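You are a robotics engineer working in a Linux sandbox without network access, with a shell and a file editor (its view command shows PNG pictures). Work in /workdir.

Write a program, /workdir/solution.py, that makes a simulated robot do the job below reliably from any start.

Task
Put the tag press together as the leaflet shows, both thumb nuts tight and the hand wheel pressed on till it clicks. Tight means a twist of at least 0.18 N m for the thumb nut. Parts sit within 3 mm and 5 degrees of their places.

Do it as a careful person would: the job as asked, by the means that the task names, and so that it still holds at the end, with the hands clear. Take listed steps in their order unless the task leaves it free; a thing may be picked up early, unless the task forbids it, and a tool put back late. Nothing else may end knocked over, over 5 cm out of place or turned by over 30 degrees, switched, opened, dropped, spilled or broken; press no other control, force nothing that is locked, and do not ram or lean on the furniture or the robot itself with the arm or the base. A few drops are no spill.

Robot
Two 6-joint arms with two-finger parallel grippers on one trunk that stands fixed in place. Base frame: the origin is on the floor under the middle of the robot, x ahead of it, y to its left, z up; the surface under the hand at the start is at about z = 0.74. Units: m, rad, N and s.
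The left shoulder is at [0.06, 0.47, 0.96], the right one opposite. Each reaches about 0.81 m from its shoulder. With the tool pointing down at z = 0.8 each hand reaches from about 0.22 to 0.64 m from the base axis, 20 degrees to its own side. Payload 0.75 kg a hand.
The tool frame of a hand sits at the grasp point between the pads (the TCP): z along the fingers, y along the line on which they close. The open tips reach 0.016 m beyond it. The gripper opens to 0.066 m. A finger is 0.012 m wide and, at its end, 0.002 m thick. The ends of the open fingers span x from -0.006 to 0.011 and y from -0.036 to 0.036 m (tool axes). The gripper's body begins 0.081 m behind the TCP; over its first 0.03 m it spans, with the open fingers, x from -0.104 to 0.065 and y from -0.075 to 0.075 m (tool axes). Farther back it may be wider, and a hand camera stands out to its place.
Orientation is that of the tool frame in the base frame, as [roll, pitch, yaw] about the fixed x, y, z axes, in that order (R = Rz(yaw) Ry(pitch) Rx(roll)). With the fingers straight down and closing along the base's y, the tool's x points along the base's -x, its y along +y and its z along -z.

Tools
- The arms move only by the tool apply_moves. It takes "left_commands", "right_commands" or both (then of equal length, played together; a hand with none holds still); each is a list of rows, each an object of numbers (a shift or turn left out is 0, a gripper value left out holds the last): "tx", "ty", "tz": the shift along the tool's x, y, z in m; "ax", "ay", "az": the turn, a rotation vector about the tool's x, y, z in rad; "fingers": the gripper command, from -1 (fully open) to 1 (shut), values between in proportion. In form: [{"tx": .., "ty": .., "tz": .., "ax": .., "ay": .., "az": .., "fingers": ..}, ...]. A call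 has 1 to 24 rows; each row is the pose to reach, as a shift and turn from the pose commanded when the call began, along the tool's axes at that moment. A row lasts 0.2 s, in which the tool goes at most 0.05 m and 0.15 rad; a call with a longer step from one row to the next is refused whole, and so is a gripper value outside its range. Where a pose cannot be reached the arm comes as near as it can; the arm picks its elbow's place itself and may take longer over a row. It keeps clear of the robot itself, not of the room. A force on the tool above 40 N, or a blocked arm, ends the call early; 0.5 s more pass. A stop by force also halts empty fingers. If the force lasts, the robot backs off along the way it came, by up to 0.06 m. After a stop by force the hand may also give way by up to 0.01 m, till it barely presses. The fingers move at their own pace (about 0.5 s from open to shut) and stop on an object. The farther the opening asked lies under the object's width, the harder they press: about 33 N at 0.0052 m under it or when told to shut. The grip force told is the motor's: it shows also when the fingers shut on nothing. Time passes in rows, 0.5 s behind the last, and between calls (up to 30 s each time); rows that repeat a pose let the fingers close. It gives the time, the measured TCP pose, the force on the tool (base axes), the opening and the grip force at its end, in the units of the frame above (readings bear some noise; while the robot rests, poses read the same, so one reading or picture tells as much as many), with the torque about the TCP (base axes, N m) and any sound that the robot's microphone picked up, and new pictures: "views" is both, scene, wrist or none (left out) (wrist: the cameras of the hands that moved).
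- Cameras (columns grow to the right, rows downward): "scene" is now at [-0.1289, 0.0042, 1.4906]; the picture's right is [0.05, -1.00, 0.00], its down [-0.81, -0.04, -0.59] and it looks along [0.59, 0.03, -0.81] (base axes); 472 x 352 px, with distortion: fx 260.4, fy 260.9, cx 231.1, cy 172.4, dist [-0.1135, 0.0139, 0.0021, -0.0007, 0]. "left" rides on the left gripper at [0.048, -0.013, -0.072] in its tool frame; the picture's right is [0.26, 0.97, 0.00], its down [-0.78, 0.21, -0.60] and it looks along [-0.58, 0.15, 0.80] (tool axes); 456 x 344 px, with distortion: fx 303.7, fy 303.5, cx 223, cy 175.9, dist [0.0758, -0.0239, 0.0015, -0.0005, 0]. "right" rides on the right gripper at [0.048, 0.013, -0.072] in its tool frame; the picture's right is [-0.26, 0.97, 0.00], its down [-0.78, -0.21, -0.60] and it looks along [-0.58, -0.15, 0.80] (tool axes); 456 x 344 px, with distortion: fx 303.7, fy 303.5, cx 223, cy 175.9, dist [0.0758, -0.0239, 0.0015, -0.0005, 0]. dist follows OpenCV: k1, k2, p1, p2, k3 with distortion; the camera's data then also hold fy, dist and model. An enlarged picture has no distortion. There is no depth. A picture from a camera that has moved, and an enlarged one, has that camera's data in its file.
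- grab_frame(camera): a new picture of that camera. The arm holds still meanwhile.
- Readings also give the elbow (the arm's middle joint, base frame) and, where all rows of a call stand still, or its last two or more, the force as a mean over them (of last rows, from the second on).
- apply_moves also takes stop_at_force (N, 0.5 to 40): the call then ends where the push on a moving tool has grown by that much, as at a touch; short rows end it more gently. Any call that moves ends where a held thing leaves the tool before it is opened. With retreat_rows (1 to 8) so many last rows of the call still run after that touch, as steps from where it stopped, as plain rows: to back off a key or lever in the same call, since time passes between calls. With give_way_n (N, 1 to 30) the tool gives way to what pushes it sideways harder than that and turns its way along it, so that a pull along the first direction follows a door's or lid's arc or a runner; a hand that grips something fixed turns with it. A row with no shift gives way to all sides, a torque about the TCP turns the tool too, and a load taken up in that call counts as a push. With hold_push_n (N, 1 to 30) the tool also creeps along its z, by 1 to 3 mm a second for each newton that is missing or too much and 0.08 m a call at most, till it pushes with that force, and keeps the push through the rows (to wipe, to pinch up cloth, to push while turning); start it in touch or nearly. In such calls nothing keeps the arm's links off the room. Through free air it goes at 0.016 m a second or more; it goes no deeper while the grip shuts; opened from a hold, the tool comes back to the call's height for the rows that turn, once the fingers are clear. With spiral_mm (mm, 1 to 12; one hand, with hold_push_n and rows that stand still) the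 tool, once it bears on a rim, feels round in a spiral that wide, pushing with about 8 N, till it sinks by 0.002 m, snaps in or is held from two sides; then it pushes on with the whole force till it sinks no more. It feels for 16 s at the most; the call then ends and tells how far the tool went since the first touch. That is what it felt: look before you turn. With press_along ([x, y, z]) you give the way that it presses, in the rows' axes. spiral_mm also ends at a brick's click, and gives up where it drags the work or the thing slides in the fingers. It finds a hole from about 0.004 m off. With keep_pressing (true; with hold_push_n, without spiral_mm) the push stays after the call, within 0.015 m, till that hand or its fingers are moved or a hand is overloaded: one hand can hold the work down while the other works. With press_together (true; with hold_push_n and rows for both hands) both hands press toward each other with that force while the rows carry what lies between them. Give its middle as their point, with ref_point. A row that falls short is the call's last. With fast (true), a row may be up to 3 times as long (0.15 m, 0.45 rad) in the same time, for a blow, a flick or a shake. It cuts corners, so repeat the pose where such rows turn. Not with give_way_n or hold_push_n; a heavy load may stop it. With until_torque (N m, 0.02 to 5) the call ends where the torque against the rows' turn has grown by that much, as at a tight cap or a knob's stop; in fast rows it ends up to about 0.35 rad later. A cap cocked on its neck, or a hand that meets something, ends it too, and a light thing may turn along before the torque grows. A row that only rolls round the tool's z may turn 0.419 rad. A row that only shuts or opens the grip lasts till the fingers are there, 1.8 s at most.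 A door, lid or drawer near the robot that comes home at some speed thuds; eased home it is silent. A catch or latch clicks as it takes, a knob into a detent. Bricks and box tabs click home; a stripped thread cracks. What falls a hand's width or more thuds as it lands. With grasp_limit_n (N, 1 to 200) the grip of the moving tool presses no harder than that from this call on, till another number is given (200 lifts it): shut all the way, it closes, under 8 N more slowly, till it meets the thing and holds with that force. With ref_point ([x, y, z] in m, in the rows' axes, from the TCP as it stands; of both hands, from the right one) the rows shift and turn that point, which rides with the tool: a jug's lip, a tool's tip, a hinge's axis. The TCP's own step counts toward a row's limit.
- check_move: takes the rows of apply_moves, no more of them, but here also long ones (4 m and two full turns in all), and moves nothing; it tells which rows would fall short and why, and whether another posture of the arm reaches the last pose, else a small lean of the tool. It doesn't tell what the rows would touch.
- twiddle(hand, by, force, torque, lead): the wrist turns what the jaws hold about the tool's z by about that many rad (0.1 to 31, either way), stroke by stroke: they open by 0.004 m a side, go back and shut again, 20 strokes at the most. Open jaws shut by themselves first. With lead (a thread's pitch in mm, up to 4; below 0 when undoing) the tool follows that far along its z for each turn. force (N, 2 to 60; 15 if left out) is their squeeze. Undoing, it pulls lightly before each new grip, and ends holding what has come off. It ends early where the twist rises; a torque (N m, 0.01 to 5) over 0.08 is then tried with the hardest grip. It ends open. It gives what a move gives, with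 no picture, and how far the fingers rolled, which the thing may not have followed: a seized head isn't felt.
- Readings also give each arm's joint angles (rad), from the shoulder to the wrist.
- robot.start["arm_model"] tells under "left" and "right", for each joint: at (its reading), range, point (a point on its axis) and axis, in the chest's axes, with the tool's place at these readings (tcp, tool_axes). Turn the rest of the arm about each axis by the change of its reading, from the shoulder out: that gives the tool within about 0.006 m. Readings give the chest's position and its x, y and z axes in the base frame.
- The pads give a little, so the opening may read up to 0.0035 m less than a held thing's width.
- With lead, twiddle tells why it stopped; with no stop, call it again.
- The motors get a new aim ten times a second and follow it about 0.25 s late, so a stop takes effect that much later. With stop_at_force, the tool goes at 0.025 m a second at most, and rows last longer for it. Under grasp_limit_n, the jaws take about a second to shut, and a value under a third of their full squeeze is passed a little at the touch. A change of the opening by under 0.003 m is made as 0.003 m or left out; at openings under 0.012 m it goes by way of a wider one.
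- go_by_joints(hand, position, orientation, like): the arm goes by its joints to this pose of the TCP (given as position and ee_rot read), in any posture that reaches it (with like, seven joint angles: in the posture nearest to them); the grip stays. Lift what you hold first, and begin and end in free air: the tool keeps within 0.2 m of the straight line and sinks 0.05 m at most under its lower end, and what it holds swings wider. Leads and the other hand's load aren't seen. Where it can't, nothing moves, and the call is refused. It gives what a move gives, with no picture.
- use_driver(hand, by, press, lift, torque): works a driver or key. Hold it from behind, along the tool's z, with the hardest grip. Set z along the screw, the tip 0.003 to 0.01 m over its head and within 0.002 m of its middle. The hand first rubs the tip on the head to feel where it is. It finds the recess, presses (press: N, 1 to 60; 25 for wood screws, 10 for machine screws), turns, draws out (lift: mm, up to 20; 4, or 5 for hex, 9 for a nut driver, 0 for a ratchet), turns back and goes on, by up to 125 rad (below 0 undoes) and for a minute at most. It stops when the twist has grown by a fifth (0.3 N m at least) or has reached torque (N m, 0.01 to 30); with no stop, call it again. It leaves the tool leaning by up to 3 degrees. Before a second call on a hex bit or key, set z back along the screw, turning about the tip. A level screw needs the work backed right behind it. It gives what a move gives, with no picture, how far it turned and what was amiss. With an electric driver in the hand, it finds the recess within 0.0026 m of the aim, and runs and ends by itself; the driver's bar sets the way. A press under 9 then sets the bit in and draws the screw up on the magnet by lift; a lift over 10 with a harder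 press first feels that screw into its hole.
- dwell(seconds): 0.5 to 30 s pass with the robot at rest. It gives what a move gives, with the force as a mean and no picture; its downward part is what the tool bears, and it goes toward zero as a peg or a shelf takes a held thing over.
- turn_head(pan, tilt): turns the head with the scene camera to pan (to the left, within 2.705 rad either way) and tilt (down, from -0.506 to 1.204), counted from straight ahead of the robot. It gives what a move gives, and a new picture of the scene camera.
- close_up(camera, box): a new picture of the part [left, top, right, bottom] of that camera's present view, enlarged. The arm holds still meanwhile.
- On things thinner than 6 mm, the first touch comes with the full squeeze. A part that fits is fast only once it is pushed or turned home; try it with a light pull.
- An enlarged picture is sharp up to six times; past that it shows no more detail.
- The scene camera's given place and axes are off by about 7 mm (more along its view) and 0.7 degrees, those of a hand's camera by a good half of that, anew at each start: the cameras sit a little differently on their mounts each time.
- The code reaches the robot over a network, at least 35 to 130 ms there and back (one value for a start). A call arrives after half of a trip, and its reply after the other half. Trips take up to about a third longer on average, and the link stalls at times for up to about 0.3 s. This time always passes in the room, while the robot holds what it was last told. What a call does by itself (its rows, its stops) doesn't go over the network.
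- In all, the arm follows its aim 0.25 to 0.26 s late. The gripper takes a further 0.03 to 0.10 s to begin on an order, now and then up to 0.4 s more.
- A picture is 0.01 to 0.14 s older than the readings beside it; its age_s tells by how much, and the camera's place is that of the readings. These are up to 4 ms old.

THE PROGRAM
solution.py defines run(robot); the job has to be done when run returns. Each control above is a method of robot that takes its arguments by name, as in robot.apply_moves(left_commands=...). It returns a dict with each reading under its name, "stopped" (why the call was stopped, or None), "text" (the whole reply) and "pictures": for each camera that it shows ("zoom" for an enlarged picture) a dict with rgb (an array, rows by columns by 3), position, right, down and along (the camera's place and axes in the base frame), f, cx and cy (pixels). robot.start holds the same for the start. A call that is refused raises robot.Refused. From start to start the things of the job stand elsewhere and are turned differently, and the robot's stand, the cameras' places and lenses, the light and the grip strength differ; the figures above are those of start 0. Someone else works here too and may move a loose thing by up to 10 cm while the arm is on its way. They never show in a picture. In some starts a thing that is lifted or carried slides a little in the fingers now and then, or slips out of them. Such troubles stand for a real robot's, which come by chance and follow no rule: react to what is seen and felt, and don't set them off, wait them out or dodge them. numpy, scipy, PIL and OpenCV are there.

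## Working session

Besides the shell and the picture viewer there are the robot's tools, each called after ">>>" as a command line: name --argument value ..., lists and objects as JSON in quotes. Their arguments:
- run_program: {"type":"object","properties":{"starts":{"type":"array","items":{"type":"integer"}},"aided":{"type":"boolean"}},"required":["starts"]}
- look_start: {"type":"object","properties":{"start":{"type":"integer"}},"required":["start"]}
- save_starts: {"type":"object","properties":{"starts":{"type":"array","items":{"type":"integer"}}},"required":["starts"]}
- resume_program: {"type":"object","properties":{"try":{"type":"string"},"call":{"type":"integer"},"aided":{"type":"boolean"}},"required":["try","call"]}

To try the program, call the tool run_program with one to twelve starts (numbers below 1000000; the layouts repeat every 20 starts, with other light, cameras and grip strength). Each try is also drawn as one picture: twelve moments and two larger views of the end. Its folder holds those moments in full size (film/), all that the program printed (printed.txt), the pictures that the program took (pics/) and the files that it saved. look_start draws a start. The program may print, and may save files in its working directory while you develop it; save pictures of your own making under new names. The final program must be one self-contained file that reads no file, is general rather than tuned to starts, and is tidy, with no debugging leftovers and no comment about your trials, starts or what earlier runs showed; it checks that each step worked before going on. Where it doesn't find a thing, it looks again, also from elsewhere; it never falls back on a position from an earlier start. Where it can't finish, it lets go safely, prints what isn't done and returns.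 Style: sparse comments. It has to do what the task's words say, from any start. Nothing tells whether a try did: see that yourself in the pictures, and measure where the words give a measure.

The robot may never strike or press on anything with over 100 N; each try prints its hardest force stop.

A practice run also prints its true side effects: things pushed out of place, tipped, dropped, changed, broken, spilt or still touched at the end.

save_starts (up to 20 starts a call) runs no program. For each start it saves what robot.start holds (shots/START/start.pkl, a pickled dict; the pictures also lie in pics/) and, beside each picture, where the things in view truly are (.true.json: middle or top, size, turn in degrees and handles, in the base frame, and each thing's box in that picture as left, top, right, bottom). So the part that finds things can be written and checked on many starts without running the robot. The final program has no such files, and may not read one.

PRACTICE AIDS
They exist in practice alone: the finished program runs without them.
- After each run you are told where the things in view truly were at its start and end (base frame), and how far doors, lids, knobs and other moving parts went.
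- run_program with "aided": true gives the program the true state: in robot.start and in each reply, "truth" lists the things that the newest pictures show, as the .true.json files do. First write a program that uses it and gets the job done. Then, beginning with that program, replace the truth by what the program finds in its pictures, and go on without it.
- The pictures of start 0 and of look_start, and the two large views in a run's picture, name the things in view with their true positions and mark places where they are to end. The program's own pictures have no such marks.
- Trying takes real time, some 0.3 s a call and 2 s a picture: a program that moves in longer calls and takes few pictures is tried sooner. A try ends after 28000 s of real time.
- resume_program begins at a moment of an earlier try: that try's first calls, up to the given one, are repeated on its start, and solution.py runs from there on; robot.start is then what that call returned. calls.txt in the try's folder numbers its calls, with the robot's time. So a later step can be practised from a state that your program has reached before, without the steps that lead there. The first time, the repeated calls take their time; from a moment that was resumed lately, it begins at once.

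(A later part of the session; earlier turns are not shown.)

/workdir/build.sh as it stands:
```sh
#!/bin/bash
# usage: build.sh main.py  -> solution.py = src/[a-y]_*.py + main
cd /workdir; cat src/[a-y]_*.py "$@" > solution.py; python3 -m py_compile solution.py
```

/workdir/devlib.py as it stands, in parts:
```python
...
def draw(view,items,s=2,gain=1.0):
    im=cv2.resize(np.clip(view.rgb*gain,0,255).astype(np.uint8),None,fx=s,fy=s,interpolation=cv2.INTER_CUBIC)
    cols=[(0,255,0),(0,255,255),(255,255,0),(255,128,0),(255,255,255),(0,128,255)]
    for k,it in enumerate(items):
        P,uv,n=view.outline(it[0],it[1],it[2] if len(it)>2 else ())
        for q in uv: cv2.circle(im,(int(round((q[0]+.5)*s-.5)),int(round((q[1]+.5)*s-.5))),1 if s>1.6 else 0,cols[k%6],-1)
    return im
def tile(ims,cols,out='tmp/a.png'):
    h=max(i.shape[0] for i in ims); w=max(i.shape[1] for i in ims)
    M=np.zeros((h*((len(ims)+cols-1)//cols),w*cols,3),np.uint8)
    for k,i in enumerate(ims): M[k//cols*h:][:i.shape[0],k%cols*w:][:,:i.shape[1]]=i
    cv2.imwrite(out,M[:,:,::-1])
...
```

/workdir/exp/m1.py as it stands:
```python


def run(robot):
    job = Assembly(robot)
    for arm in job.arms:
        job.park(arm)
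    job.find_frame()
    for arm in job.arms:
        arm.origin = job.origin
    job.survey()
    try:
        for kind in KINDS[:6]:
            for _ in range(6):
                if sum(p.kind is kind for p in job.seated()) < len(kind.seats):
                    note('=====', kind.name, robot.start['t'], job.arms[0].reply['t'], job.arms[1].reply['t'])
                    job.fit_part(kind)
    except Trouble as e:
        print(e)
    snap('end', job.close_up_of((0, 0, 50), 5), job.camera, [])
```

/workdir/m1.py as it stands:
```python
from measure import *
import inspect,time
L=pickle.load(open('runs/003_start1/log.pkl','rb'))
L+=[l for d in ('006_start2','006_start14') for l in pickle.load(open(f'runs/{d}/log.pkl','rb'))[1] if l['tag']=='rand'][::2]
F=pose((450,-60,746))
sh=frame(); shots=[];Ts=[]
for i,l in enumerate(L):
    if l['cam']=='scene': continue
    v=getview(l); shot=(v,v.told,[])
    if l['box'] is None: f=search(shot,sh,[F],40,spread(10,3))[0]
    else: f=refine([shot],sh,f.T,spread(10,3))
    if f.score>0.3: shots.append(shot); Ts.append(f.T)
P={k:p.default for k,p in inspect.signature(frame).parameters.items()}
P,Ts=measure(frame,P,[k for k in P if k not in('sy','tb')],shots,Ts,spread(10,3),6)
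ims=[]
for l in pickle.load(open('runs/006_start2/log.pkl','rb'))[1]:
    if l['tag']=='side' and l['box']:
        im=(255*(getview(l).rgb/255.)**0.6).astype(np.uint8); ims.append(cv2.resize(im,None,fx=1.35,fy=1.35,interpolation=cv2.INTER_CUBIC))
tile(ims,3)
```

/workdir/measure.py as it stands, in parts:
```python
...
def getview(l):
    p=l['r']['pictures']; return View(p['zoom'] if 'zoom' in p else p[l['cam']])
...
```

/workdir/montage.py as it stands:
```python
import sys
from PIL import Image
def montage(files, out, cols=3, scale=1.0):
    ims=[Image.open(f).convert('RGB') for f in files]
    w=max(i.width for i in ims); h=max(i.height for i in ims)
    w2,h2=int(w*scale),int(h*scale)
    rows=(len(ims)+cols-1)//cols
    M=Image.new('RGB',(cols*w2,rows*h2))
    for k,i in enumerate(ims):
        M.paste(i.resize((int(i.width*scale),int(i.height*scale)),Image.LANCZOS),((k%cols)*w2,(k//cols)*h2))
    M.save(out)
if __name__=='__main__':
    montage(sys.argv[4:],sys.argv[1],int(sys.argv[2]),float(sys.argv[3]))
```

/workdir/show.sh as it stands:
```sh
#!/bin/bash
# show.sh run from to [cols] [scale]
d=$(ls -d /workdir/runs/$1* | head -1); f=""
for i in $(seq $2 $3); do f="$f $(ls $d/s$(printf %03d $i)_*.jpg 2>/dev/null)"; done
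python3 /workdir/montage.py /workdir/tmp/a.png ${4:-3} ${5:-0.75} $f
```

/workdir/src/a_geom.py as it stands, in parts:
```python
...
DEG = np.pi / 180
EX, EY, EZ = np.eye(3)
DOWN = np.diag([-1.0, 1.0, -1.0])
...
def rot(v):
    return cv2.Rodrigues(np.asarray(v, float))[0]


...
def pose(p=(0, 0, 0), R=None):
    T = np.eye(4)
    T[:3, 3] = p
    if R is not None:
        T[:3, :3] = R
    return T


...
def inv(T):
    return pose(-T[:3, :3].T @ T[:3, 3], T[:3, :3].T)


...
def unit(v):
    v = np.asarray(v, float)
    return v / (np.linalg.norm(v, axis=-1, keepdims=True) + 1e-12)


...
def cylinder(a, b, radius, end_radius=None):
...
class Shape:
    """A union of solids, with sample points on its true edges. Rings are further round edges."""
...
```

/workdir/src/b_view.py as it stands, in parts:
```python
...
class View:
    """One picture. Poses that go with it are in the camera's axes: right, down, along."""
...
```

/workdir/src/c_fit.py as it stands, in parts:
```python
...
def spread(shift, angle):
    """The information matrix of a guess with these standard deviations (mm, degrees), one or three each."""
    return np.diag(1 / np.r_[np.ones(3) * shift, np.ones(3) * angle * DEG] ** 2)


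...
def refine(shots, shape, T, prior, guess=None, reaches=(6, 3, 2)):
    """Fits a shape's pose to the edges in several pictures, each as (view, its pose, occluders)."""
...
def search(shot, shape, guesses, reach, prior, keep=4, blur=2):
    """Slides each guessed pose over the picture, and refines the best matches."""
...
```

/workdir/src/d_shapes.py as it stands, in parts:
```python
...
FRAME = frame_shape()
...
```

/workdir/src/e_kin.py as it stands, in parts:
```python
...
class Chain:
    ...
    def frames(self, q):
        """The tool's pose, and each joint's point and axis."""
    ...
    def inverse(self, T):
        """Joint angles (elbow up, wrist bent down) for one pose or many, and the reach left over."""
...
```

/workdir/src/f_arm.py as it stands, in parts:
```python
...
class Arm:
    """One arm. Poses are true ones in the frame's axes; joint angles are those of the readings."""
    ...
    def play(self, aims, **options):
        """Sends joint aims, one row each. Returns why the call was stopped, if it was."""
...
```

```bash
cd /workdir && grep -v '^survey\|^travel' runs/012_start4/notes.txt
```

```text
  [s000_frame] 0.59
  [s001_survey] 
  [s002_survey] 
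===== forked bearing 0.00 2.80 6.80
PLAN forked bearing left 2.54 1 seat [ 0.  43.  49.8] grip [  13.59    0.     23.72   -0.   -175.     -0.  ] tool [ -86.92   92.2    49.74    6.68 -176.11   -0.57]
  [s003_sight] 0.63 1081 [12.8 -0.2 13.5 -0.4  0.5 -0.1]
  [s004_sight] 0.59 1048 [-2.6 10.  -2.3  0.5  0.1 -0.1]
  [s005_sight] 0.54 707 [-2.5 -2.6  0.2  0.2  0.2  0. ]
  [s006_sight] 0.59 1291 [-0.9 -0.9  0.2 -0.5 -0.  -0.1]
  [s007_sight] 0.59 881 [ 0.7 -0.3  0.3  0.  -0.1  0.1]
tips [0.5  0.49 0.53 0.55 0.52] [11.94 -0.86 -8.85] [0.08 0.14 0.56]
tips [0.51 0.49 0.53 0.55 0.52] [11.94 -0.86 -8.89] [0.07 0.14 0.55]
tips [0.5  0.49 0.53 0.55 0.52] [11.94 -0.86 -8.88] [0.07 0.14 0.55]
tips [0.49 0.48 0.53 0.54 0.52] [11.96 -0.86 -8.82] [0.08 0.13 0.54]
tips [0.47 0.47 0.54 0.53 0.52] [11.96 -0.83 -8.68] [0.11 0.14 0.57]
tips [0.47 0.47 0.54 0.52 0.52] [11.97 -0.83 -8.67] [0.11 0.14 0.57]
  [s008_tips] 0.50
  [s009_tips] 0.49
  [s010_tips] 0.53
  [s011_tips] 0.55
  [s012_tips] 0.52
calibrated left [ 0.07 -0.3   0.59 -0.78 -0.8   0.37] [-6.57 -2.93 -2.8 ] [ 0.04 -0.21 -0.04] [-1.93  4.43 11.38] [-0.37 -0.07 -0.05  0.2   0.07 -0.03 -0.23]
  [s013_sight] 0.68 357 [-0.  -0.5 -0.2 -0.   0.1  0.1]
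  [s014_locate] 0.59 292 [-1.8 -0.3  0.4 -0.6  1.  -0.4]
  [s015_sight] 0.63 254 [ 1.  -0.3 -1.2 -0.3 -0.6  0.1]
  [s016_locate] 0.61 176 [-0.9  0.6  0.5  0.1  0.  -0.3]
GRASP forked bearing miss [ 1.03 -0.12  1.13 -0.34  0.02 -0.02] after [ 0.81 -0.13  1.31 -0.35  0.02  0.09] width 19.20 20.40 33.10
  [s017_hold] 0.60 0.61 189 [ 0.2 -0.  -0.7  1.  -0.  -0.1]
  [s018_hold] 0.63 0.63 189 [ 0.  -0.  -0.1 -0.   0.1  0.1]
  [s019_sight] 0.74 312 [-0.6 -0.5 -0.  -0.   0.2 -0.2]
  [s020_hold] 0.62 0.61 191 [-0.  -0.   0.   0.  -0.1  0. ]
  [s021_sight] 0.74 290 [-0.3 -0.1  0.1 -0.1  0.2 -0. ]
  over rim 76.20 0 [-1.49  0.19 76.29  0.29  0.14 -0.11]
  pushed [-0.19  0.71 68.96  0.23  0.32  0.22] [-2.2  1.7  2.6]
  down [0.24 0.88 0.5  0.01 0.36 0.23] [ 1.9 -3.8 10.9]
  [s022_hold] 0.49 0.49 186 [ 0.1 -0.  -0.3 -0.2  0.3  0.1]
  [s023_sight] 0.66 148 [ 0.2  0.7 -0.   0.1 -0.1 -0. ]
  home [ 0.21  0.27  0.76 -0.24  0.16  0.12] [ 1.9 -3.8 10.9]
  [s024_sight] 0.66 471 [-0.1 -0.3 -0.1 -0.1  0.1  0. ]
  [s025_inspect] 0.72 128 [0.1 0.1 1.2 0.1 0.  0.4]
===== forked bearing 0.00 96.80 6.80
PLAN forked bearing left 3.28 1 seat [  0.  -43.   49.8] grip [  16.01    0.     22.02   -0.   -155.     -0.  ] tool [ -85.65  242.87   47.97  -25.6  -152.72   -5.26]
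  [s026_locate] 0.70 142 [-1.8  0.6  0.3  0.3 -0.4  0.5]
  [s027_locate] 0.63 195 [-0.1 -0.3  0.2 -0.2 -0.1  0.1]
GRASP forked bearing miss [-0.14 -0.78  1.11  0.09  0.16  0.15] after [ 1.28 -0.62  2.2   0.02  0.33  0.05] width 19.20 20.40 32.80
  [s028_hold] 0.23 0.64 155 [ 2.1  0.4 -0.8 -0.7  0.3  0.1]
  [s029_hold] 0.66 0.66 155 [-0.  -0.  -0.1 -0.  -0.   0.1]
  [s030_sight] 0.75 75 [-0.6 -0.9 -0.   0.1  0.2  0.1]
  [s031_hold] 0.65 0.65 156 [-0. -0.  0.  0. -0.  0.]
  over rim 76.20 0 [ 0.7  -0.14 79.82 -0.02 -0.14  0.02]
  pushed [-0.06  0.28 66.72  0.08  0.17 -0.01] [ 2.  -3.   3.1]
  down [-0.13  0.1   0.67 -0.17 -0.   -0.16] [-6.   7.2 11.9]
  [s032_hold] 0.59 0.59 155 [-0.  -0.   0.1  0.1 -0.  -0.1]
  [s033_sight] 0.64 101 [ 0.1 -0.2  0.3 -0.1 -0.1 -0.3]
  home [ 0.08  0.15  0.22 -0.07  0.1   0.16] [-6.   7.2 11.9]
  [s034_sight] 0.61 240 [-0.2  0.  -0.5 -0.   0.1  0.1]
  [s035_inspect] 0.57 135 [ 0.3  0.4  1.2 -0.2 -0.2 -0.3]
===== black roller 0.00 145.80 6.80
PLAN black roller left 4.18 1 seat [ 0.   0.  38.7] grip [   0.      2.9     8.    127.28 -127.28    0.  ] tool [ -35.85  176.42   22.43 -127.15  126.58    0.88]
  [s036_locate] 0.52 218 [-0.7 -0.1 -0.8 -0.8  0.  -0.1]
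  [s037_locate] 0.65 152 [-0.3  3.5  0.2  0.  -0.  -0.1]
GRASP black roller miss [-0.58  0.7  -1.58  0.03  0.02 -0.11] after [-1.8   1.99  0.23 -0.43 -0.39  0.06] width 27.00 28 32.90
  [s038_hold] 0.71 0.71 119 [ 0.4  0.3 -0.4  0.   0.  -0. ]
  [s039_hold] 0.64 0.63 119 [-0.  -0.   0.1  0.  -0.1  0.2]
  [s040_sight] 0.54 155 [-1.4  0.1  0.4  0.5  0.1 -0.1]
  [s041_hold] 0.66 0.66 120 [-0.1  0.   0.   0.   0.1 -0.1]
  [s042_sight] 0.53 148 [ 0.2  0.2  0.   0.1 -0.  -0.1]
  over rim 66 0 [-0.78  1.62 65.57  0.33  0.07  0.29]
  pushed [-0.94 -0.41 60.19  0.04  0.08  0.05] [-3.   3.9  0.5]
  over rim 50 0 [ 1.24  2.5  50.35  0.44  0.15  0.26]
  pushed [-0.43  0.07 42.68  0.15 -0.01 -0.11] [ 1.9 -0.4  3. ]
  over rim 42 0 [-0.43  0.07 42.68  0.15 -0.01 -0.11]
  pushed [-0.56  0.1  33.39  0.02  0.06  0.11] [-0.2  0.3  2. ]
  down [ 0.78  0.21  6.8  -0.   -0.13  0.57] [-5.2  5.6 15.6]
  down [ 1.02 -0.02  6.05 -0.3  -0.36  0.96] [-0.6 -1.6  9.7]
  down [ 1.83 -0.12  5.35 -0.41 -0.25  1.13] [-3.6  0.1 11.8]
  down [ 2.42 -0.55  4.48 -0.58 -0.47  1.07] [-1.6  0.2 10.9]
  down [ 2.75 -0.86  4.3  -0.64 -0.64  1.24] [-2.2  1.5 10.4]
  [s043_hold] 0.56 0.61 122 [ 0.7 -0.1 -1.2 -0.   4.6 -0.4]
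  home [ 2.84 -2.06  5.01 -4.91 -0.61 -0.11] [-16.3  20.6  19.5]
  [s044_sight] 0.61 332 [ 2.4 -2.4 -0.3 -0.1  0.  -0.1]
  [s045_inspect] 0.77 82 [ 0.7  2.   4.1 -4.6 -0.   0.1]
===== bed plate 0.00 233.80 6.80
PLAN bed plate left 4.61 1 seat [ 0.   0.  56.7] grip [-49.25   0.    13.37 179.32   0.    15.69] tool [  90.12  231.05   26.78  121.99 -122.34   11.27]
  [s046_locate] 0.79 134 [-2.1  1.8  0.   0.2  0.4  0.4]
  [s047_locate] 0.81 83 [-0.1  0.2  0.3 -0.   0.1  0.1]
GRASP bed plate miss [-1.06  2.11  1.   -0.45  0.01  0.2 ] after [-0.81  1.71  0.74 -0.35  0.01  0.32] width 57.30 58 32.80
  [s048_hold] 0.80 0.73 69 [ 0.4 -0.6  0.1  0.5 -0.1 -1. ]
  [s049_hold] 0.85 0.85 69 [-0.2 -0.1 -0.2 -0.1  0.4 -0.1]
  [s050_hold] 0.83 0.83 69 [ 0.   0.  -0.1 -0.   0.1  0. ]
  over rim 48 0 [-0.63 -0.38 47.38  0.35  0.22  0.05]
  pushed [ 0.65  0.87 43.25  0.12  0.17  0.  ] [ 0.6 -2.   2.8]
  over rim 23 0 [-0.46  1.25 21.03  0.34  0.18 -0.12]
  pushed [-1.11  1.04 13.16  0.39  0.25 -0.12] [ 1.6 -0.3  1.2]
  over rim 3 0 [-1.06  0.63  3.85  0.38  0.25 -0.13]
  pushed [-0.49 -0.99  0.4   0.2  -0.14 -0.23] [-0.4  0.   9.5]
  down [-0.48 -1.19  0.45  0.2  -0.2  -0.35] [ 1.  -4.4 13.2]
  [s051_hold] 0.73 0.73 69 [ 0.4  0.   0.4  0.1 -0.8  0.1]
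  home [ 0.01 -1.21  0.14  0.38  0.58 -0.4 ] [ 1.  -4.4 13.2]
  [s052_sight] 0.70 150 [ 0.5 -1.4  0.8  0.   0.1  0.1]
  [s053_inspect] 0.87 91 [-0.7 -0.1 -1.4  0.1  0.8 -0.5]
===== steel roller 0.00 284.30 6.80
PLAN steel roller left 3.50 1 seat [ 0.   0.  74.7] grip [   0.      4.25    7.37  122.05 -122.05   10.68] tool [  25.42  180.49   20.93  126.31 -121.05    7.77]
  [s054_locate] 0.44 266 [  -1.7   -0.5    1.2 -100.7  -11.6  143.7]
  [s055_locate] 0.41 164 [-0.1  2.1 -0.8 -4.6 -0.   0.7]
GRASP steel roller miss [ 0.41  1.96  1.51 -0.15 -0.16  0.65] after [ 0.55 -0.35  0.81  0.14 -0.15  0.53] width 27.40 28 32.90
  [s056_hold] 0.36 0.36 168 [-0.2  0.2  0.2 -0.   0.4 -0.1]
  [s057_hold] 0.40 0.44 166 [ 0.4  0.1 -0.2  0.  -0.1  0.1]
  [s058_hold] 0.41 0.42 165 [ 0.3 -0.1 -0.3  0.   0.  -0.1]
  [s059_sight] 0.51 80 [ 0.8 -0.1 -0.9 -0.3 -0.4 -0.3]
  over rim 30 0 [-0.98  1.72 30.28  0.32  0.32  0.43]
  pushed [-0.05  0.72 23.79 -0.08 -0.13 -0.17] [ 1.1 -2.3 -0.3]
  over rim 15 0 [-0.37  1.08 16.08  0.2   0.22  0.06]
  pushed [-1.03 -0.24  7.57  0.02  0.11  0.1 ] [ 1.7 -2.6 -0.1]
  over rim 6 0 [-1.03 -0.24  7.57  0.02  0.11  0.1 ]
  pushed [-1.32 -0.27  1.82  0.18 -0.29 -0.04] [-6.   7.9  1.5]
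  down [-0.73 -0.34 -0.07  0.18 -0.41  0.13] [-7.6 11.1  3.8]
  [s060_hold] 0.43 0.42 162 [ 0.2 -0.1 -0.2  0.   0.2  0.2]
  [s061_sight] 0.57 93 [-0.6 -0.4 -0.3 -0.4  0.2  0.2]
  home [-0.59 -0.31  0.25  0.49 -0.61 -0.07] [-7.6 11.1  3.8]
  [s062_sight] 0.59 170 [ 0.2  0.4  0.8  0.3  0.2 -0.2]
  [s063_inspect] 0.43 126 [-0.4  2.  -0.   0.2  0.   0.2]
===== brass block 0.00 340.90 6.80
PLAN brass block right 4.53 1 seat [  0.  -43.   89.1] grip [-12.46   0.    15.53 177.27   0.    31.26] tool [  60.28 -262.66   25.02  175.97   -9.72   28.51]
  [s064_sight] 0.53 630 [ 6.9  3.3  0.8  1.2  0.9 -1.2]
  [s065_sight] 0.49 600 [ 1.8  0.8 -0.7  0.3  0.1  0.1]
  [s066_sight] 0.54 404 [-0.3 -2.6 -0.6 -0.3 -0.1 -0. ]
  [s067_sight] 0.45 762 [ 0.  -0.3 -0.4 -0.   0.3  0.1]
  [s068_sight] 0.52 483 [-0.1 -0.1  0.5  0.2  0.1  0.1]
tips [0.71 0.61 0.69 0.72 0.84] [ 0.73 -1.51  2.3 ] [0.09 0.08 0.45]
tips [0.72 0.61 0.69 0.72 0.84] [ 0.73 -1.51  2.3 ] [0.09 0.08 0.45]
tips [0.71 0.61 0.69 0.72 0.83] [ 0.73 -1.51  2.3 ] [0.1  0.08 0.46]
tips [0.72 0.61 0.69 0.72 0.84] [ 0.74 -1.5   2.27] [0.09 0.08 0.43]
tips [0.71 0.61 0.69 0.72 0.84] [ 0.74 -1.5   2.27] [0.09 0.08 0.43]
tips [0.72 0.61 0.69 0.72 0.84] [ 0.74 -1.5   2.27] [0.09 0.08 0.43]
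  [s069_tips] 0.71
  [s070_tips] 0.61
  [s071_tips] 0.69
  [s072_tips] 0.72
  [s073_tips] 0.84
calibrated right [ 0.46 -0.21 -0.48 -1.58  0.35 -0.1 ] [-5.21  1.32  1.72] [0.04 0.08 0.3 ] [ 1.81  1.2  -1.89] [ 0.02  0.07  0.03  0.39  0.2   0.02 -0.08]
  [s074_locate] 0.78 168 [0.9 1.1 3.7 0.6 0.4 0.8]
  [s075_locate] 0.80 152 [-0.2  0.2  0.3  1.9 -1.7  0. ]
GRASP brass block miss [-0.63  0.7   0.33  0.03 -0.22  0.17] after [ 0.57  1.25  0.5  -0.11  0.06  0.05] width 19.60 20.40 33.00
  [s076_hold] 0.74 0.74 101 [ 0.4 -0.2  1.   1.3 -0.7  0.5]
  [s077_hold] 0.71 0.72 101 [-0.1 -0.1 -0.1  0.3 -1.   0.2]
  [s078_sight] 0.52 269 [ 0.6 -0.9  0.1 -0.4 -0.1 -0.1]
  [s079_hold] 0.69 0.70 99 [-0.   0.  -0.2  0.1 -0.7  0.1]
  [s080_sight] 0.55 242 [-0.  -0.1  0.2  0.  -0.1  0. ]
  over rim 20.40 0 [-1.46  0.68 22.42 -0.16 -0.01  0.  ]
  pushed [-0.73  0.35 13.15  0.48 -0.23 -0.03] [1.3 1.7 0.5]
  down [ 0.03  0.6   8.44  0.49 -0.58 -0.12] [-2.1  0.8  9.8]
  down [ 0.1   0.21  1.83  0.39 -0.52 -0.15] [ -8.4 -13.5   3.2]
  down [ 0.25  0.1   1.77  0.65 -0.69 -0.2 ] [ -8.2 -11.5   4.3]
  down [ 0.57  0.33  1.5   0.71 -0.8  -0.17] [ -9.2 -13.5   6.8]
  down [ 0.96  0.85  1.19  0.76 -0.8  -0.15] [-10.8 -14.5   7.7]
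  [s081_hold] 0.70 0.70 101 [ 0.   0.2 -0.5 -0.  -0.6 -0.1]
  [s082_sight] 0.56 186 [ 0.3  0.4 -0.9  0.   0.3  0. ]
  home [-0.01  0.3   2.2   0.61 -0.33 -0.11] [-10.8 -14.5   7.7]
  [s083_sight] 0.56 259 [-0.1  0.2  0.5  0.1  0.  -0. ]
  [s084_inspect] 0.79 148 [-0.1 -0.8  2.8 -0.5  0.6  0.1]
===== brass block 0.00 348.90 446.60
PLAN brass block right 6.88 2 spot [-122.   -80.     9.5] grip [ -2.9   0.   12.  180.    0.    0. ] tool [ -51.3  -268.09   20.52  145.62  104.31   -0.1 ]
  [s085_locate] 0.69 305 [ 3.1  0.6  4.4 -2.   0.5  0.2]
  [s086_locate] 0.70 205 [ 0.1  0.2 -0.5  1.6  1.1 -0.4]
GRASP brass block miss [-1.83 -1.1   0.43  0.28 -0.47 -0.13] after [-0.55 -1.28  1.23  0.31 -0.18  0.14] width 19.60 20.40 33.10
  [s087_hold] 0.62 0.63 200 [ 0.6 -0.1  0.4  0.   0.1 -0.2]
  [s088_hold] 0.56 0.56 205 [-0.2 -0.2  0.8 -0.   1.   0.3]
===== brass block 0.00 348.90 484.80
PLAN brass block left 4.30 1 seat [ 0.  43.  89.1] grip [ -6.27   0.    17.48   0.   165.     0.  ] tool [-125.13  -74.57   26.98   83.33  144.33  -10.97]
  [s089_locate] 0.60 298 [ 0.6  2.3 -0.3  0.1 -0.1 -0.3]
  [s090_locate] 0.67 290 [-0.4  0.2 -0.1 -0.1  0.2 -0.4]
GRASP brass block miss [ 1.7  -1.01  1.06  0.05  0.13 -0.13] after [ 1.2  -0.97  1.42  0.2   0.24 -0.19] width 19.60 20.40 32.70
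  [s091_hold] 0.54 0.55 196 [-0.4  0.3  0.5 -0.2  0.3 -0. ]
  [s092_hold] 0.61 0.61 195 [ 0.  -0.  -0.   0.   0.3  0.1]
  [s093_sight] 0.50 80 [ 1.2  0.3  0.7  0.4 -0.3  0.4]
  [s094_hold] 0.62 0.62 192 [ 0.1 -0.  -0.1 -0.5 -0.   0.1]
  [s095_sight] 0.47 97 [ 0.2 -0.2 -0.6 -0.2  0.1 -0.1]
  over rim 20.40 0 [ 1.78 -0.06 22.24  0.18 -0.27  0.13]
  pushed [-0.2   0.48 15.3  -0.22  0.14 -0.03] [ 0.5 -1.   2.4]
  down [ 0.3  -0.02  8.45 -0.39 -0.09  0.02] [-7.1  4.7 14.1]
  down [ 0.69 -0.59  8.32 -0.62 -0.49  0.17] [ 0.5 -2.8 10.7]
  down [ 0.97 -0.82  8.31 -0.79 -0.43  0.3 ] [-0.6 -1.9 11.8]
  down [ 1.31 -1.26  8.23 -0.84 -0.6   0.17] [-3.6  2.  13.1]
  down [ 1.74 -1.52  8.06 -1.06 -0.77  0.22] [-2.5  0.3 14.2]
  [s096_hold] 0.55 0.55 198 [-0.2  0.1  0.1  0.4 -0.6  0.4]
  [s097_sight] 0.45 109 [ 2.7 -1.5  0.3  0.3 -0.8 -0.5]
  home [ 0.83  0.25  7.26 -0.92 -0.99  0.18] [-14.2  15.4  19. ]
  [s098_sight] 0.43 142 [-0.1  0.6 -1.1  0.1  0.5  0.1]
  [s099_inspect] 0.74 189 [-0.1  0.  -0.1  1.  -0.2 -0.5]
===== bridge 0.00 561.80 490.60
PLAN bridge right 4.17 1 seat [  0.   0. 104.] grip [   0.    -18.51    7.48 -110.4  -110.4   -29.58] tool [  89.03 -178.71   20.08 -110.66 -110.23  -29.5 ]
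  [s100_locate] 0.81 163 [ 1.7 -0.2  1.2 -0.1 -0.1  0.4]
  [s101_locate] 0.79 114 [ 0.3  0.2  0.3 -0.1  0.1 -0.2]
GRASP bridge miss [-1.05 -0.54  1.32  0.06 -0.3   0.12] after [-0.02 -0.29  1.59 -0.02  0.04 -0.13] width 55.10 56 33.10
  [s102_hold] 0.81 0.81 98 [ 1.1 -0.1  0.5  0.3 -0.2 -0.1]
  [s103_hold] 0.81 0.81 98 [-0.4  0.   0.1  0.2  0.7  0.2]
  [s104_hold] 0.83 0.83 98 [-0.   0.  -0.   0.1  0.   0.1]
  over rim 21.50 0 [-0.74 -0.97 24.21 -0.78  0.15  0.07]
  pushed [ 0.26  2.65 21.04  0.43 -0.29  0.15] [-9.8 -9.4  6.3]
  [s105_hold] 0.74 0.74 99 [ 0.   0.  -0.   0.  -0.2  0. ]
  over rim 21.50 1 [-0.06  1.05 21.28 -0.26  0.29  0.03]
  pushed [ 1.69  2.83 21.53  0.55 -0.4   0.05] [ 7.3  9.8 -3.3]
  over rim 21.50 2 [ 0.84  0.36 28.57  0.26 -0.17 -0.34]
  pushed [ 0.9   0.77 21.52  0.78 -0.4  -0.04] [-2.2 -1.2  2.8]
  over rim 21.50 3 [-0.58 -2.29 23.66 -0.43  0.29  0.03]
  pushed [ 2.78  3.37 26.24  1.23 -0.93  0.14] [-0.1 -0.9  1.9]
  [s106_hold] 0.75 0.75 99 [ 0.  -0.   0.  -0.  -0.2 -0. ]
  over rim 21.50 4 [-1.28 -0.11 28.24  0.33  0.06 -0.46]
  pushed [-0.13  0.52 21.12  0.27 -0.08 -0.24] [-4.5 -4.8  2.3]
  over rim 21.50 5 [ 2.08  0.5  25.93  0.09 -0.08 -0.28]
  pushed [ 2.43 -2.21 17.37  0.39 -0.35 -0.15] [4.  5.6 0.4]
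  down [ 2.3  -2.62  1.89  0.64 -0.49 -0.16] [0.8 1.2 0.7]
  down [ 2.43 -1.29  0.23  0.7  -0.69 -0.33] [-3.3 -5.6  1.9]
  [s107_hold] 0.74 0.75 98 [ 0.1 -0.   0.   0.  -0.4 -0. ]
  home [ 2.42 -1.19  0.23  0.3  -0.69 -0.32] [-3.3 -5.6  1.9]
  [s108_sight] 0.48 116 [ 3.2 -2.6 -0.1 -0.  -0.  -0.1]
  [s109_inspect] 0.80 118 [ 0.7  1.5 -0.8 -0.8  0.8 -0.4]
  [s110_end] 
```

```bash
cd /workdir && python3 montage.py tmp/a.png 3 0.75 runs/012_start4/s0{43,44,45,54,63,82,97,99}_*.jpg runs/012_start4/s110*.jpg
```

```text
(no output)
```

View /workdir/tmp/a.png

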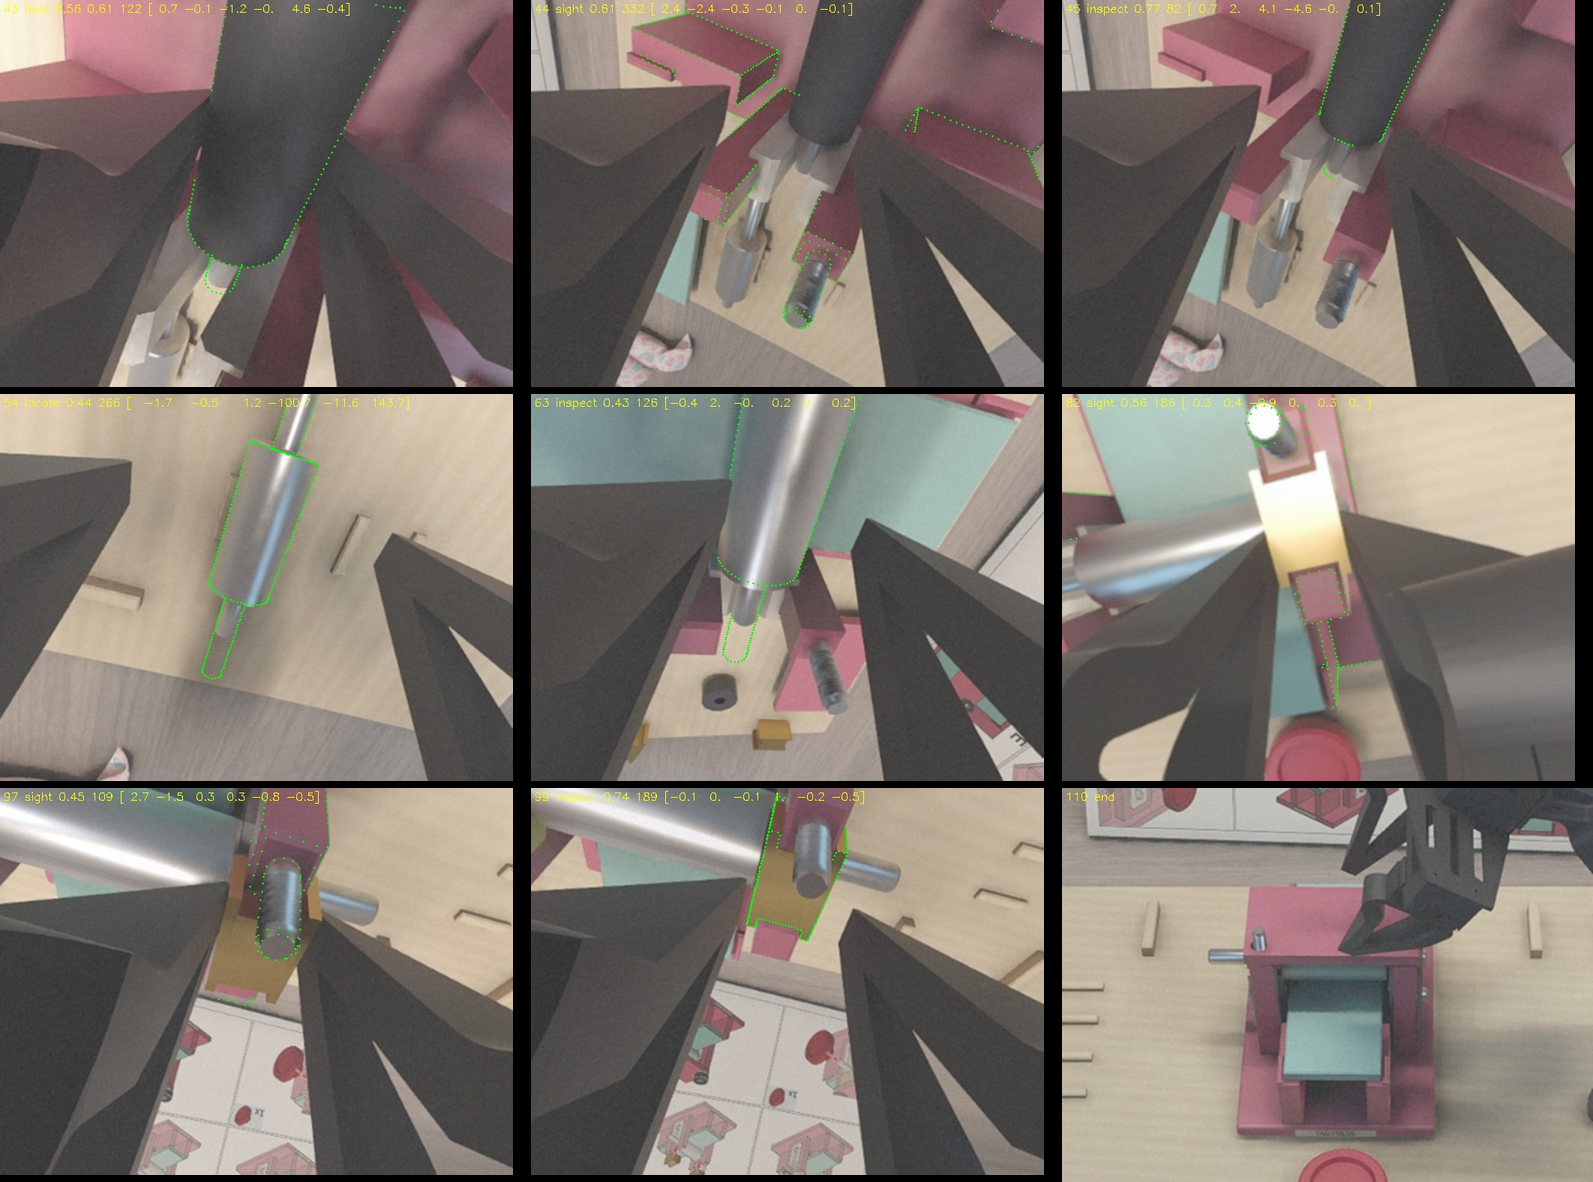

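```bash
cd /workdir && cat measure.py | head -70; cat m2.py | head -60; ls runs/012_start4/pics | head -20; head -30 runs/012_start4/calls.txt | cut -c1-200
```

```text
from devlib import *
from scipy.spatial import cKDTree
def measure(make,P,free,shots,Ts,prior,iters=4,fixedpose=False):
    """shots: (view,cam,others) ; Ts: pose per shot. joint GN over params and poses"""
    P=dict(P)
    for it in range(iters):
        sh=make(**P); n=len(free); H=np.eye(n+6*len(shots))*1e-3; H[:n,:n]+=np.eye(n)*0.3; b=np.zeros(len(H))
        per=[make(**{**P,k:P[k]+0.1}) for k in free]
        sc=[]
        for j,(shot,T) in enumerate(zip(shots,Ts)):
            f=refine([shot],sh,T,prior,reaches=(4,3,2) if it else (8,5,3)); T=Ts[j]=f.T; sc.append(f.score)
            view,cam,oth=shot; back=inv(cam); Tc=back@T
            X,uv,nrm=view.outline(sh,Tc,[(s,back@U,g) for s,U,g in oth])
            off,st=view.find_edges(uv,nrm,6); wd=[5,4,3,2.5,2,2,2,2][it]
            w=st/(st+0.02)*np.maximum(1-(off/wd)**2,0)**2; k=np.arange(len(X)),w.argmax(1); w=w[k]; r=off[k]
            _,J=edge_rows(view,Tc,X,nrm)
            eye=inv(Tc)[:3,3]; P0,D0=sh.edges(eye); D=D0[cKDTree(P0).query(X)[1]]
            Jp=np.zeros((len(X),n))
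            for i,s2 in enumerate(per):
                P1,D1=s2.edges(eye); idx=cKDTree(P1).query(X,k=6)[1]
                d=P1[idx]-X[:,None]; d=d-(d*D1[idx]).sum(2,keepdims=True)*D1[idx]
                bad=np.linalg.norm(d,axis=2)+10*(abs((D1[idx]*D[:,None]).sum(2))<0.95)
                m=bad.argmin(1); dd=d[np.arange(len(X)),m]; dd[bad.min(1)>0.25]=0
                Jp[:,i]=(J[:,:3]*dd).sum(1)/0.1
            A=np.zeros((len(X),len(H))); A[:,:n]=Jp; A[:,n+6*j:n+6*j+6]=J
            H+=(A.T*w)@A; b+=(A.T*w)@r; H[n+6*j:n+6*j+6,n+6*j:n+6*j+6]+=prior
        dx=np.linalg.solve(H,b)
        for i,k in enumerate(free): P[k]+=dx[i]
        for j in range(len(shots)): Ts[j]=Ts[j]@screw(dx[n+6*j:n+6*j+6])
    sd=np.sqrt(np.diag(np.linalg.inv(H)))[:n]
    print({k:f'{P[k]:.2f}±{s:.2f}' for k,s in zip(free,sd)},'scores',np.array(sc))
    return P,Ts
def getview(l):
    p=l['r']['pictures']; return View(p['zoom'] if 'zoom' in p else p[l['cam']])
def frame(tb=12,px0=12.3,px1=28,py0=36,py1=50,ph=97.5,pt=99.5,ch=1.3,rx0=34,rx1=81.5,ry0=20,ry1=33,rh=52,lh=55,lx0=62,lx1=82,ly0=29.4,sh=23,sx=20,sy=43,sr=3.9,st=121,bx=85,by=62,br=2.5,sc=1):
    a=np.arange(4)*np.pi/6
    S=[Solid([(i*(bx-br+br*np.cos(u)*np.cos(v)),j*(by-br+br*np.cos(u)*np.sin(v)),tb/2+k*(tb/2-br+br*np.sin(u))) for i in(-1,1) for j in(-1,1) for k in(-1,1) for u in a for v in a[::3]],'smooth')]
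    for j in (-1,1):
        S.append(box((-px0,px0),(j*py0,j*py1),(tb,sh)))
        S.append(cylinder((-j*sx,j*sy,pt),(-j*sx,j*sy,st-sc),sr))
        S.append(cylinder((-j*sx,j*sy,st-sc),(-j*sx,j*sy,st),sr,sr-sc))
        for i in (-1,1):
            S.append(Solid([(i*x,j*y,z) for x in (px0,px1) for y in (py0,py1) for z in (tb,ph)]+[(i*x,j*y,pt) for x in (px0+ch,px1) for y in (py0+ch,py1-ch)]))
            S.append(box((i*rx0,i*rx1),(j*ry0,j*ry1),(tb,rh)))
            S.append(box((i*lx0,i*lx1),(j*ly0,j*ry1),(rh,lh)))
    return Shape(S,pitch=2.5)
from measure import *
import inspect
L=pickle.load(open('runs/004_start1/log.pkl','rb'))
def bearing(w=10,l=16,g=7.5,c=12,s=5.5,f=10.5,h=52,ch=2,cz=2):
    S=[box((-s,s),(-w,w),(0,f))]
    for i in (-1,1):
        S.append(Solid([(i*x,y,z) for x in (s,c) for y in(-w,w) for z in (0,h-cz)]+[(i*x,y,h) for x in (s+ch,c) for y in (-w,w)]))
        for j in (-1,1): S.append(box((i*c,i*l),(j*g,j*w),(0,h)))
    return Shape(S,pitch=1.5)
def block(w=10,l=16,g=7.5,c=12,h=19):
    return Shape([box((-c,c),(-w,w),(0,h))]+[box((i*c,i*l),(j*g,j*w),(0,h)) for i in (-1,1) for j in (-1,1)],pitch=1)
def bridge(a=28,b=52,h=8,sx=20.4,sy=43.5,r=4.5):
    return Shape([box((-a,a),(-b,b),(0,h))],[((-j*sx,j*sy,h),EZ,r) for j in (-1,1)])
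def roller(r=14,b=30,s=5,e0=57,e1=57):
    return Shape([cylinder((0,-b,0),(0,b,0),r),cylinder((0,-e0,0),(0,-b,0),s),cylinder((0,b,0),(0,e1,0),s)],pitch=1.5)
def nut(R=14,h=16,r=4.2):
    return Shape([Solid([(R*np.cos(a),R*np.sin(a),z) for a in np.arange(12)*np.pi/6 for z in (0,h)])],[((0,0,h),EZ,r)],pitch=1)
def wheel(R=27,h=28,c=2,z0=16,ri=20,hub=10,d=3):
    return Shape([cylinder((0,0,0),(0,0,z0),hub),cylinder((0,0,z0),(0,0,h-c),R),cylinder((0,0,h-c),(0,0,h),R,R-c)],[((0,0,h),EZ,ri)],pitch=1.5)
ims=[]
def go(make,tag,T,fix,P0={},reach=60,yaws=(0,)):
    P={k:p.default for k,p in inspect.signature(make).parameters.items()}; P.update(P0)
    sh=make(**P); shots=[];Ts=[]
    for l in L:
        if l['tag']!=tag: continue
        v=getview(l); shot=(v,v.told,[])
        if l['box'] is None: f=search(shot,sh,[T@turn(EZ,y*DEG) for y in yaws],30,spread(6,1.5))[0]; continue
        f=search(shot,sh,[f.T],12,spread(6,1.5))[0]
        shots.append(shot); Ts.append(f.T)
    print(tag); P,Ts=measure(make,P,[k for k in P if k not in fix],shots,Ts,spread(6,1.5),6)
    for T2 in Ts: print('    ',twist(inv(T)@T2)*[1,1,1,57,57,57])
    sh=make(**P)
    ims.extend([draw(s[0],[(sh,inv(s[1])@T)],s=1,gain=1.3) for s,T in zip(shots,Ts)])
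go(bearing,'brg',pose((344,156,746))@turn(EZ,(52+90)*DEG),['l'])
go(block,'blk',pose((474,-292,746))@turn(EZ,(138+90)*DEG),['l'])
go(bridge,'bridge',pose((538,-220,756)),['b','h'])
go(roller,'black',pose((415,115,760)),['e0','e1'])
go(roller,'steel',pose((475,115,760)),['r','e1'],dict(e0=78))
go(nut,'nut',pose((325,-232,746)),['R'],yaws=(0,10,20))
go(wheel,'wheel',pose((317,-108,746)),['R','h','hub','d'])
tile(ims,4)
000_left.json
000_left.png
000_right.json
000_right.png
000_scene.json
000_scene.png
004_scene.json
004_scene.png
005_zoom.json
005_zoom.png
006_zoom.json
006_zoom.png
007_zoom.json
007_zoom.png
008_zoom.json
008_zoom.png
012_left.json
012_left.png
015_left.json
015_left.png
1 2.8 s apply_moves
2 6.8 s apply_moves
3 7.9 s turn_head
4 8.0 s close_up
5 8.4 s close_up
6 8.4 s close_up
7 8.5 s close_up
8 29.1 s apply_moves
9 31.5 s apply_moves
10 31.6 s grab_frame
11 35.9 s apply_moves
12 36.0 s grab_frame
13 40.8 s apply_moves
14 40.8 s grab_frame
15 45.5 s apply_moves
16 45.5 s grab_frame
17 49.4 s apply_moves
18 49.4 s grab_frame
19 56.3 s apply_moves
20 56.3 s grab_frame
21 58.3 s apply_moves
22 58.3 s grab_frame
23 59.6 s apply_moves
24 60.8 s apply_moves
25 61.9 s apply_moves
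26 62.9 s apply_moves
27 63.6 s apply_moves
28 64.6 s apply_moves
29 65.5 s apply_moves
30 67.3 s apply_moves
```

```bash
cd /workdir && cat > t2.py <<'E'
from a10 import *
# scene close-ups: roller lengths from hypothesis scores
def roller(b,e0,e1,s=4.9): return Shape([cylinder((0,-b,0),(0,b,0),14),cylinder((0,-e0,0),(0,-b,0),s),cylinder((0,b,0),(0,e1,0),s)],pitch=1.)
ims=[]
for s in (0,7,13,16,18):
    out,cal,F,st=pickle.load(open(f'runs/010_start{s}/log.pkl','rb'))
    V=[View(o['pictures']['zoom']) for o in out[1:]]
    f=search((V[0],V[0].told,[]),FRAME,[F],30,spread(10,1))[0]; cam=inv(f.T)@V[0].told
    for p,e0 in (((-35,175,14),57),((25,175,14),78)):
        r=[refine([(V[1],cam,[])],roller(b,e0,57),pose(p),spread((3,3,0.1),(0.1,0.1,2)),reaches=(4,3,2,1)) for b in (28,29,30,31,32,33)]
        print(s,e0,np.array([x.score for x in r]),r[2].T[:3,3])
L=pickle.load(open('runs/004_start1/log.pkl','rb'))
from measure import getview
for l in L:
    if l['tag'] in('black','steel') and l['box'] is not None:
        v=getview(l); T=pose((415 if l['tag']=='black' else 475,115,760)); e0=57 if l['tag']=='black' else 78
        f=search((v,v.told,[]),roller(30,e0,57),[T],90,spread(8,2))[0]
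        r=[refine([(v,v.told,[])],roller(b,e0,57),f.T,spread(3,1),reaches=(8,4,3,2)) for b in (28,29,30,31,32,33)]
        print(l['tag'],np.array([x.score for x in r])); ims.append(draw(v,[(roller(30,e0,57),inv(v.told)@r[2].T)],s=1.7,gain=1.5))
tile(ims,2)
E
python3 t2.py
```

```text
0 57 [0.43 0.46 0.48 0.58 0.59 0.53] [-35.53 175.8   14.  ]
0 78 [0.44 0.46 0.48 0.5  0.53 0.45] [ 24.84 176.39  14.  ]
7 57 [0.48 0.48 0.58 0.63 0.63 0.58] [-35.62 173.32  14.  ]
7 78 [0.51 0.51 0.55 0.55 0.61 0.54] [ 24.46 176.05  14.  ]
13 57 [0.45 0.48 0.51 0.58 0.59 0.51] [-35.33 175.62  14.  ]
13 78 [0.52 0.55 0.58 0.63 0.62 0.55] [ 24.78 174.33  14.  ]
16 57 [0.5  0.52 0.54 0.59 0.64 0.57] [-35.35 175.92  14.  ]
16 78 [0.53 0.56 0.56 0.63 0.63 0.56] [ 24.75 174.66  14.  ]
18 57 [0.49 0.52 0.52 0.61 0.67 0.57] [-35.36 174.98  14.  ]
18 78 [0.37 0.38 0.41 0.48 0.45 0.4 ] [ 24.93 174.68  14.  ]
steel [0.5  0.51 0.51 0.51 0.49 0.51]
black [0.43 0.49 0.5  0.5  0.6  0.53]
steel [0.44 0.45 0.46 0.51 0.5  0.49]
black [0.5  0.51 0.51 0.57 0.67 0.6 ]
```

View /workdir/tmp/a.png

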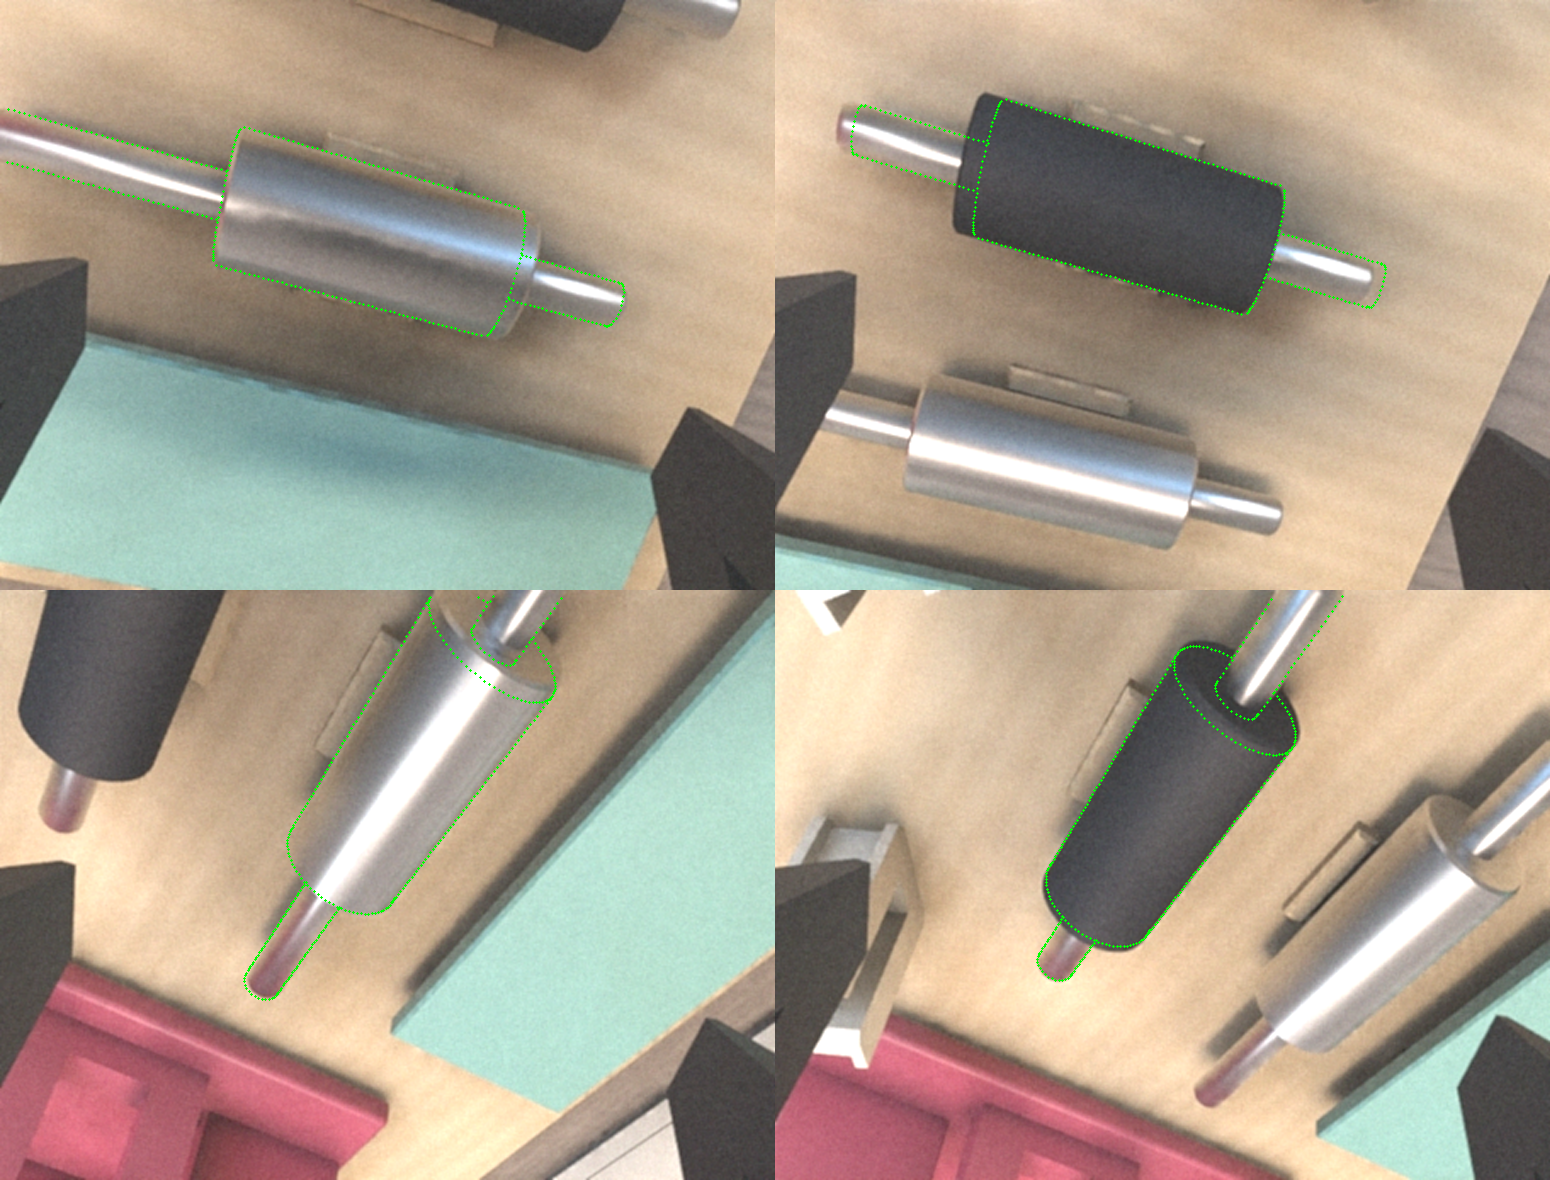

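```bash
cd /workdir
cat > exp/k1.py <<'E'

def run(robot):
    rng=np.random.default_rng(0); L=[]
    for n in ('left','right'):
        a=Arm(robot,n); a.run([a.home],40)
        for p in ((400,200*a.side,950),(480,80*a.side,1000)):
            R=rot(np.cross(EZ,unit([p[0]-60,p[1]-470*a.side,0]))*-30*DEG)@DOWN
            q0=a.chain.inverse(pose(p,R))[0]; a.run([q0],40)
            for k in range(25):
                aim=q0+rng.normal(0,1.2*DEG,6); a.play([aim]*2); L.append((n,p,aim,a.q,a.force,a.moment,a.chain.frames(a.q)))
        a.run([a.home],40)
    pickle.dump(L,open('log.pkl','wb'))
E
./build.sh exp/k1.py
```

```text
(no output)
```

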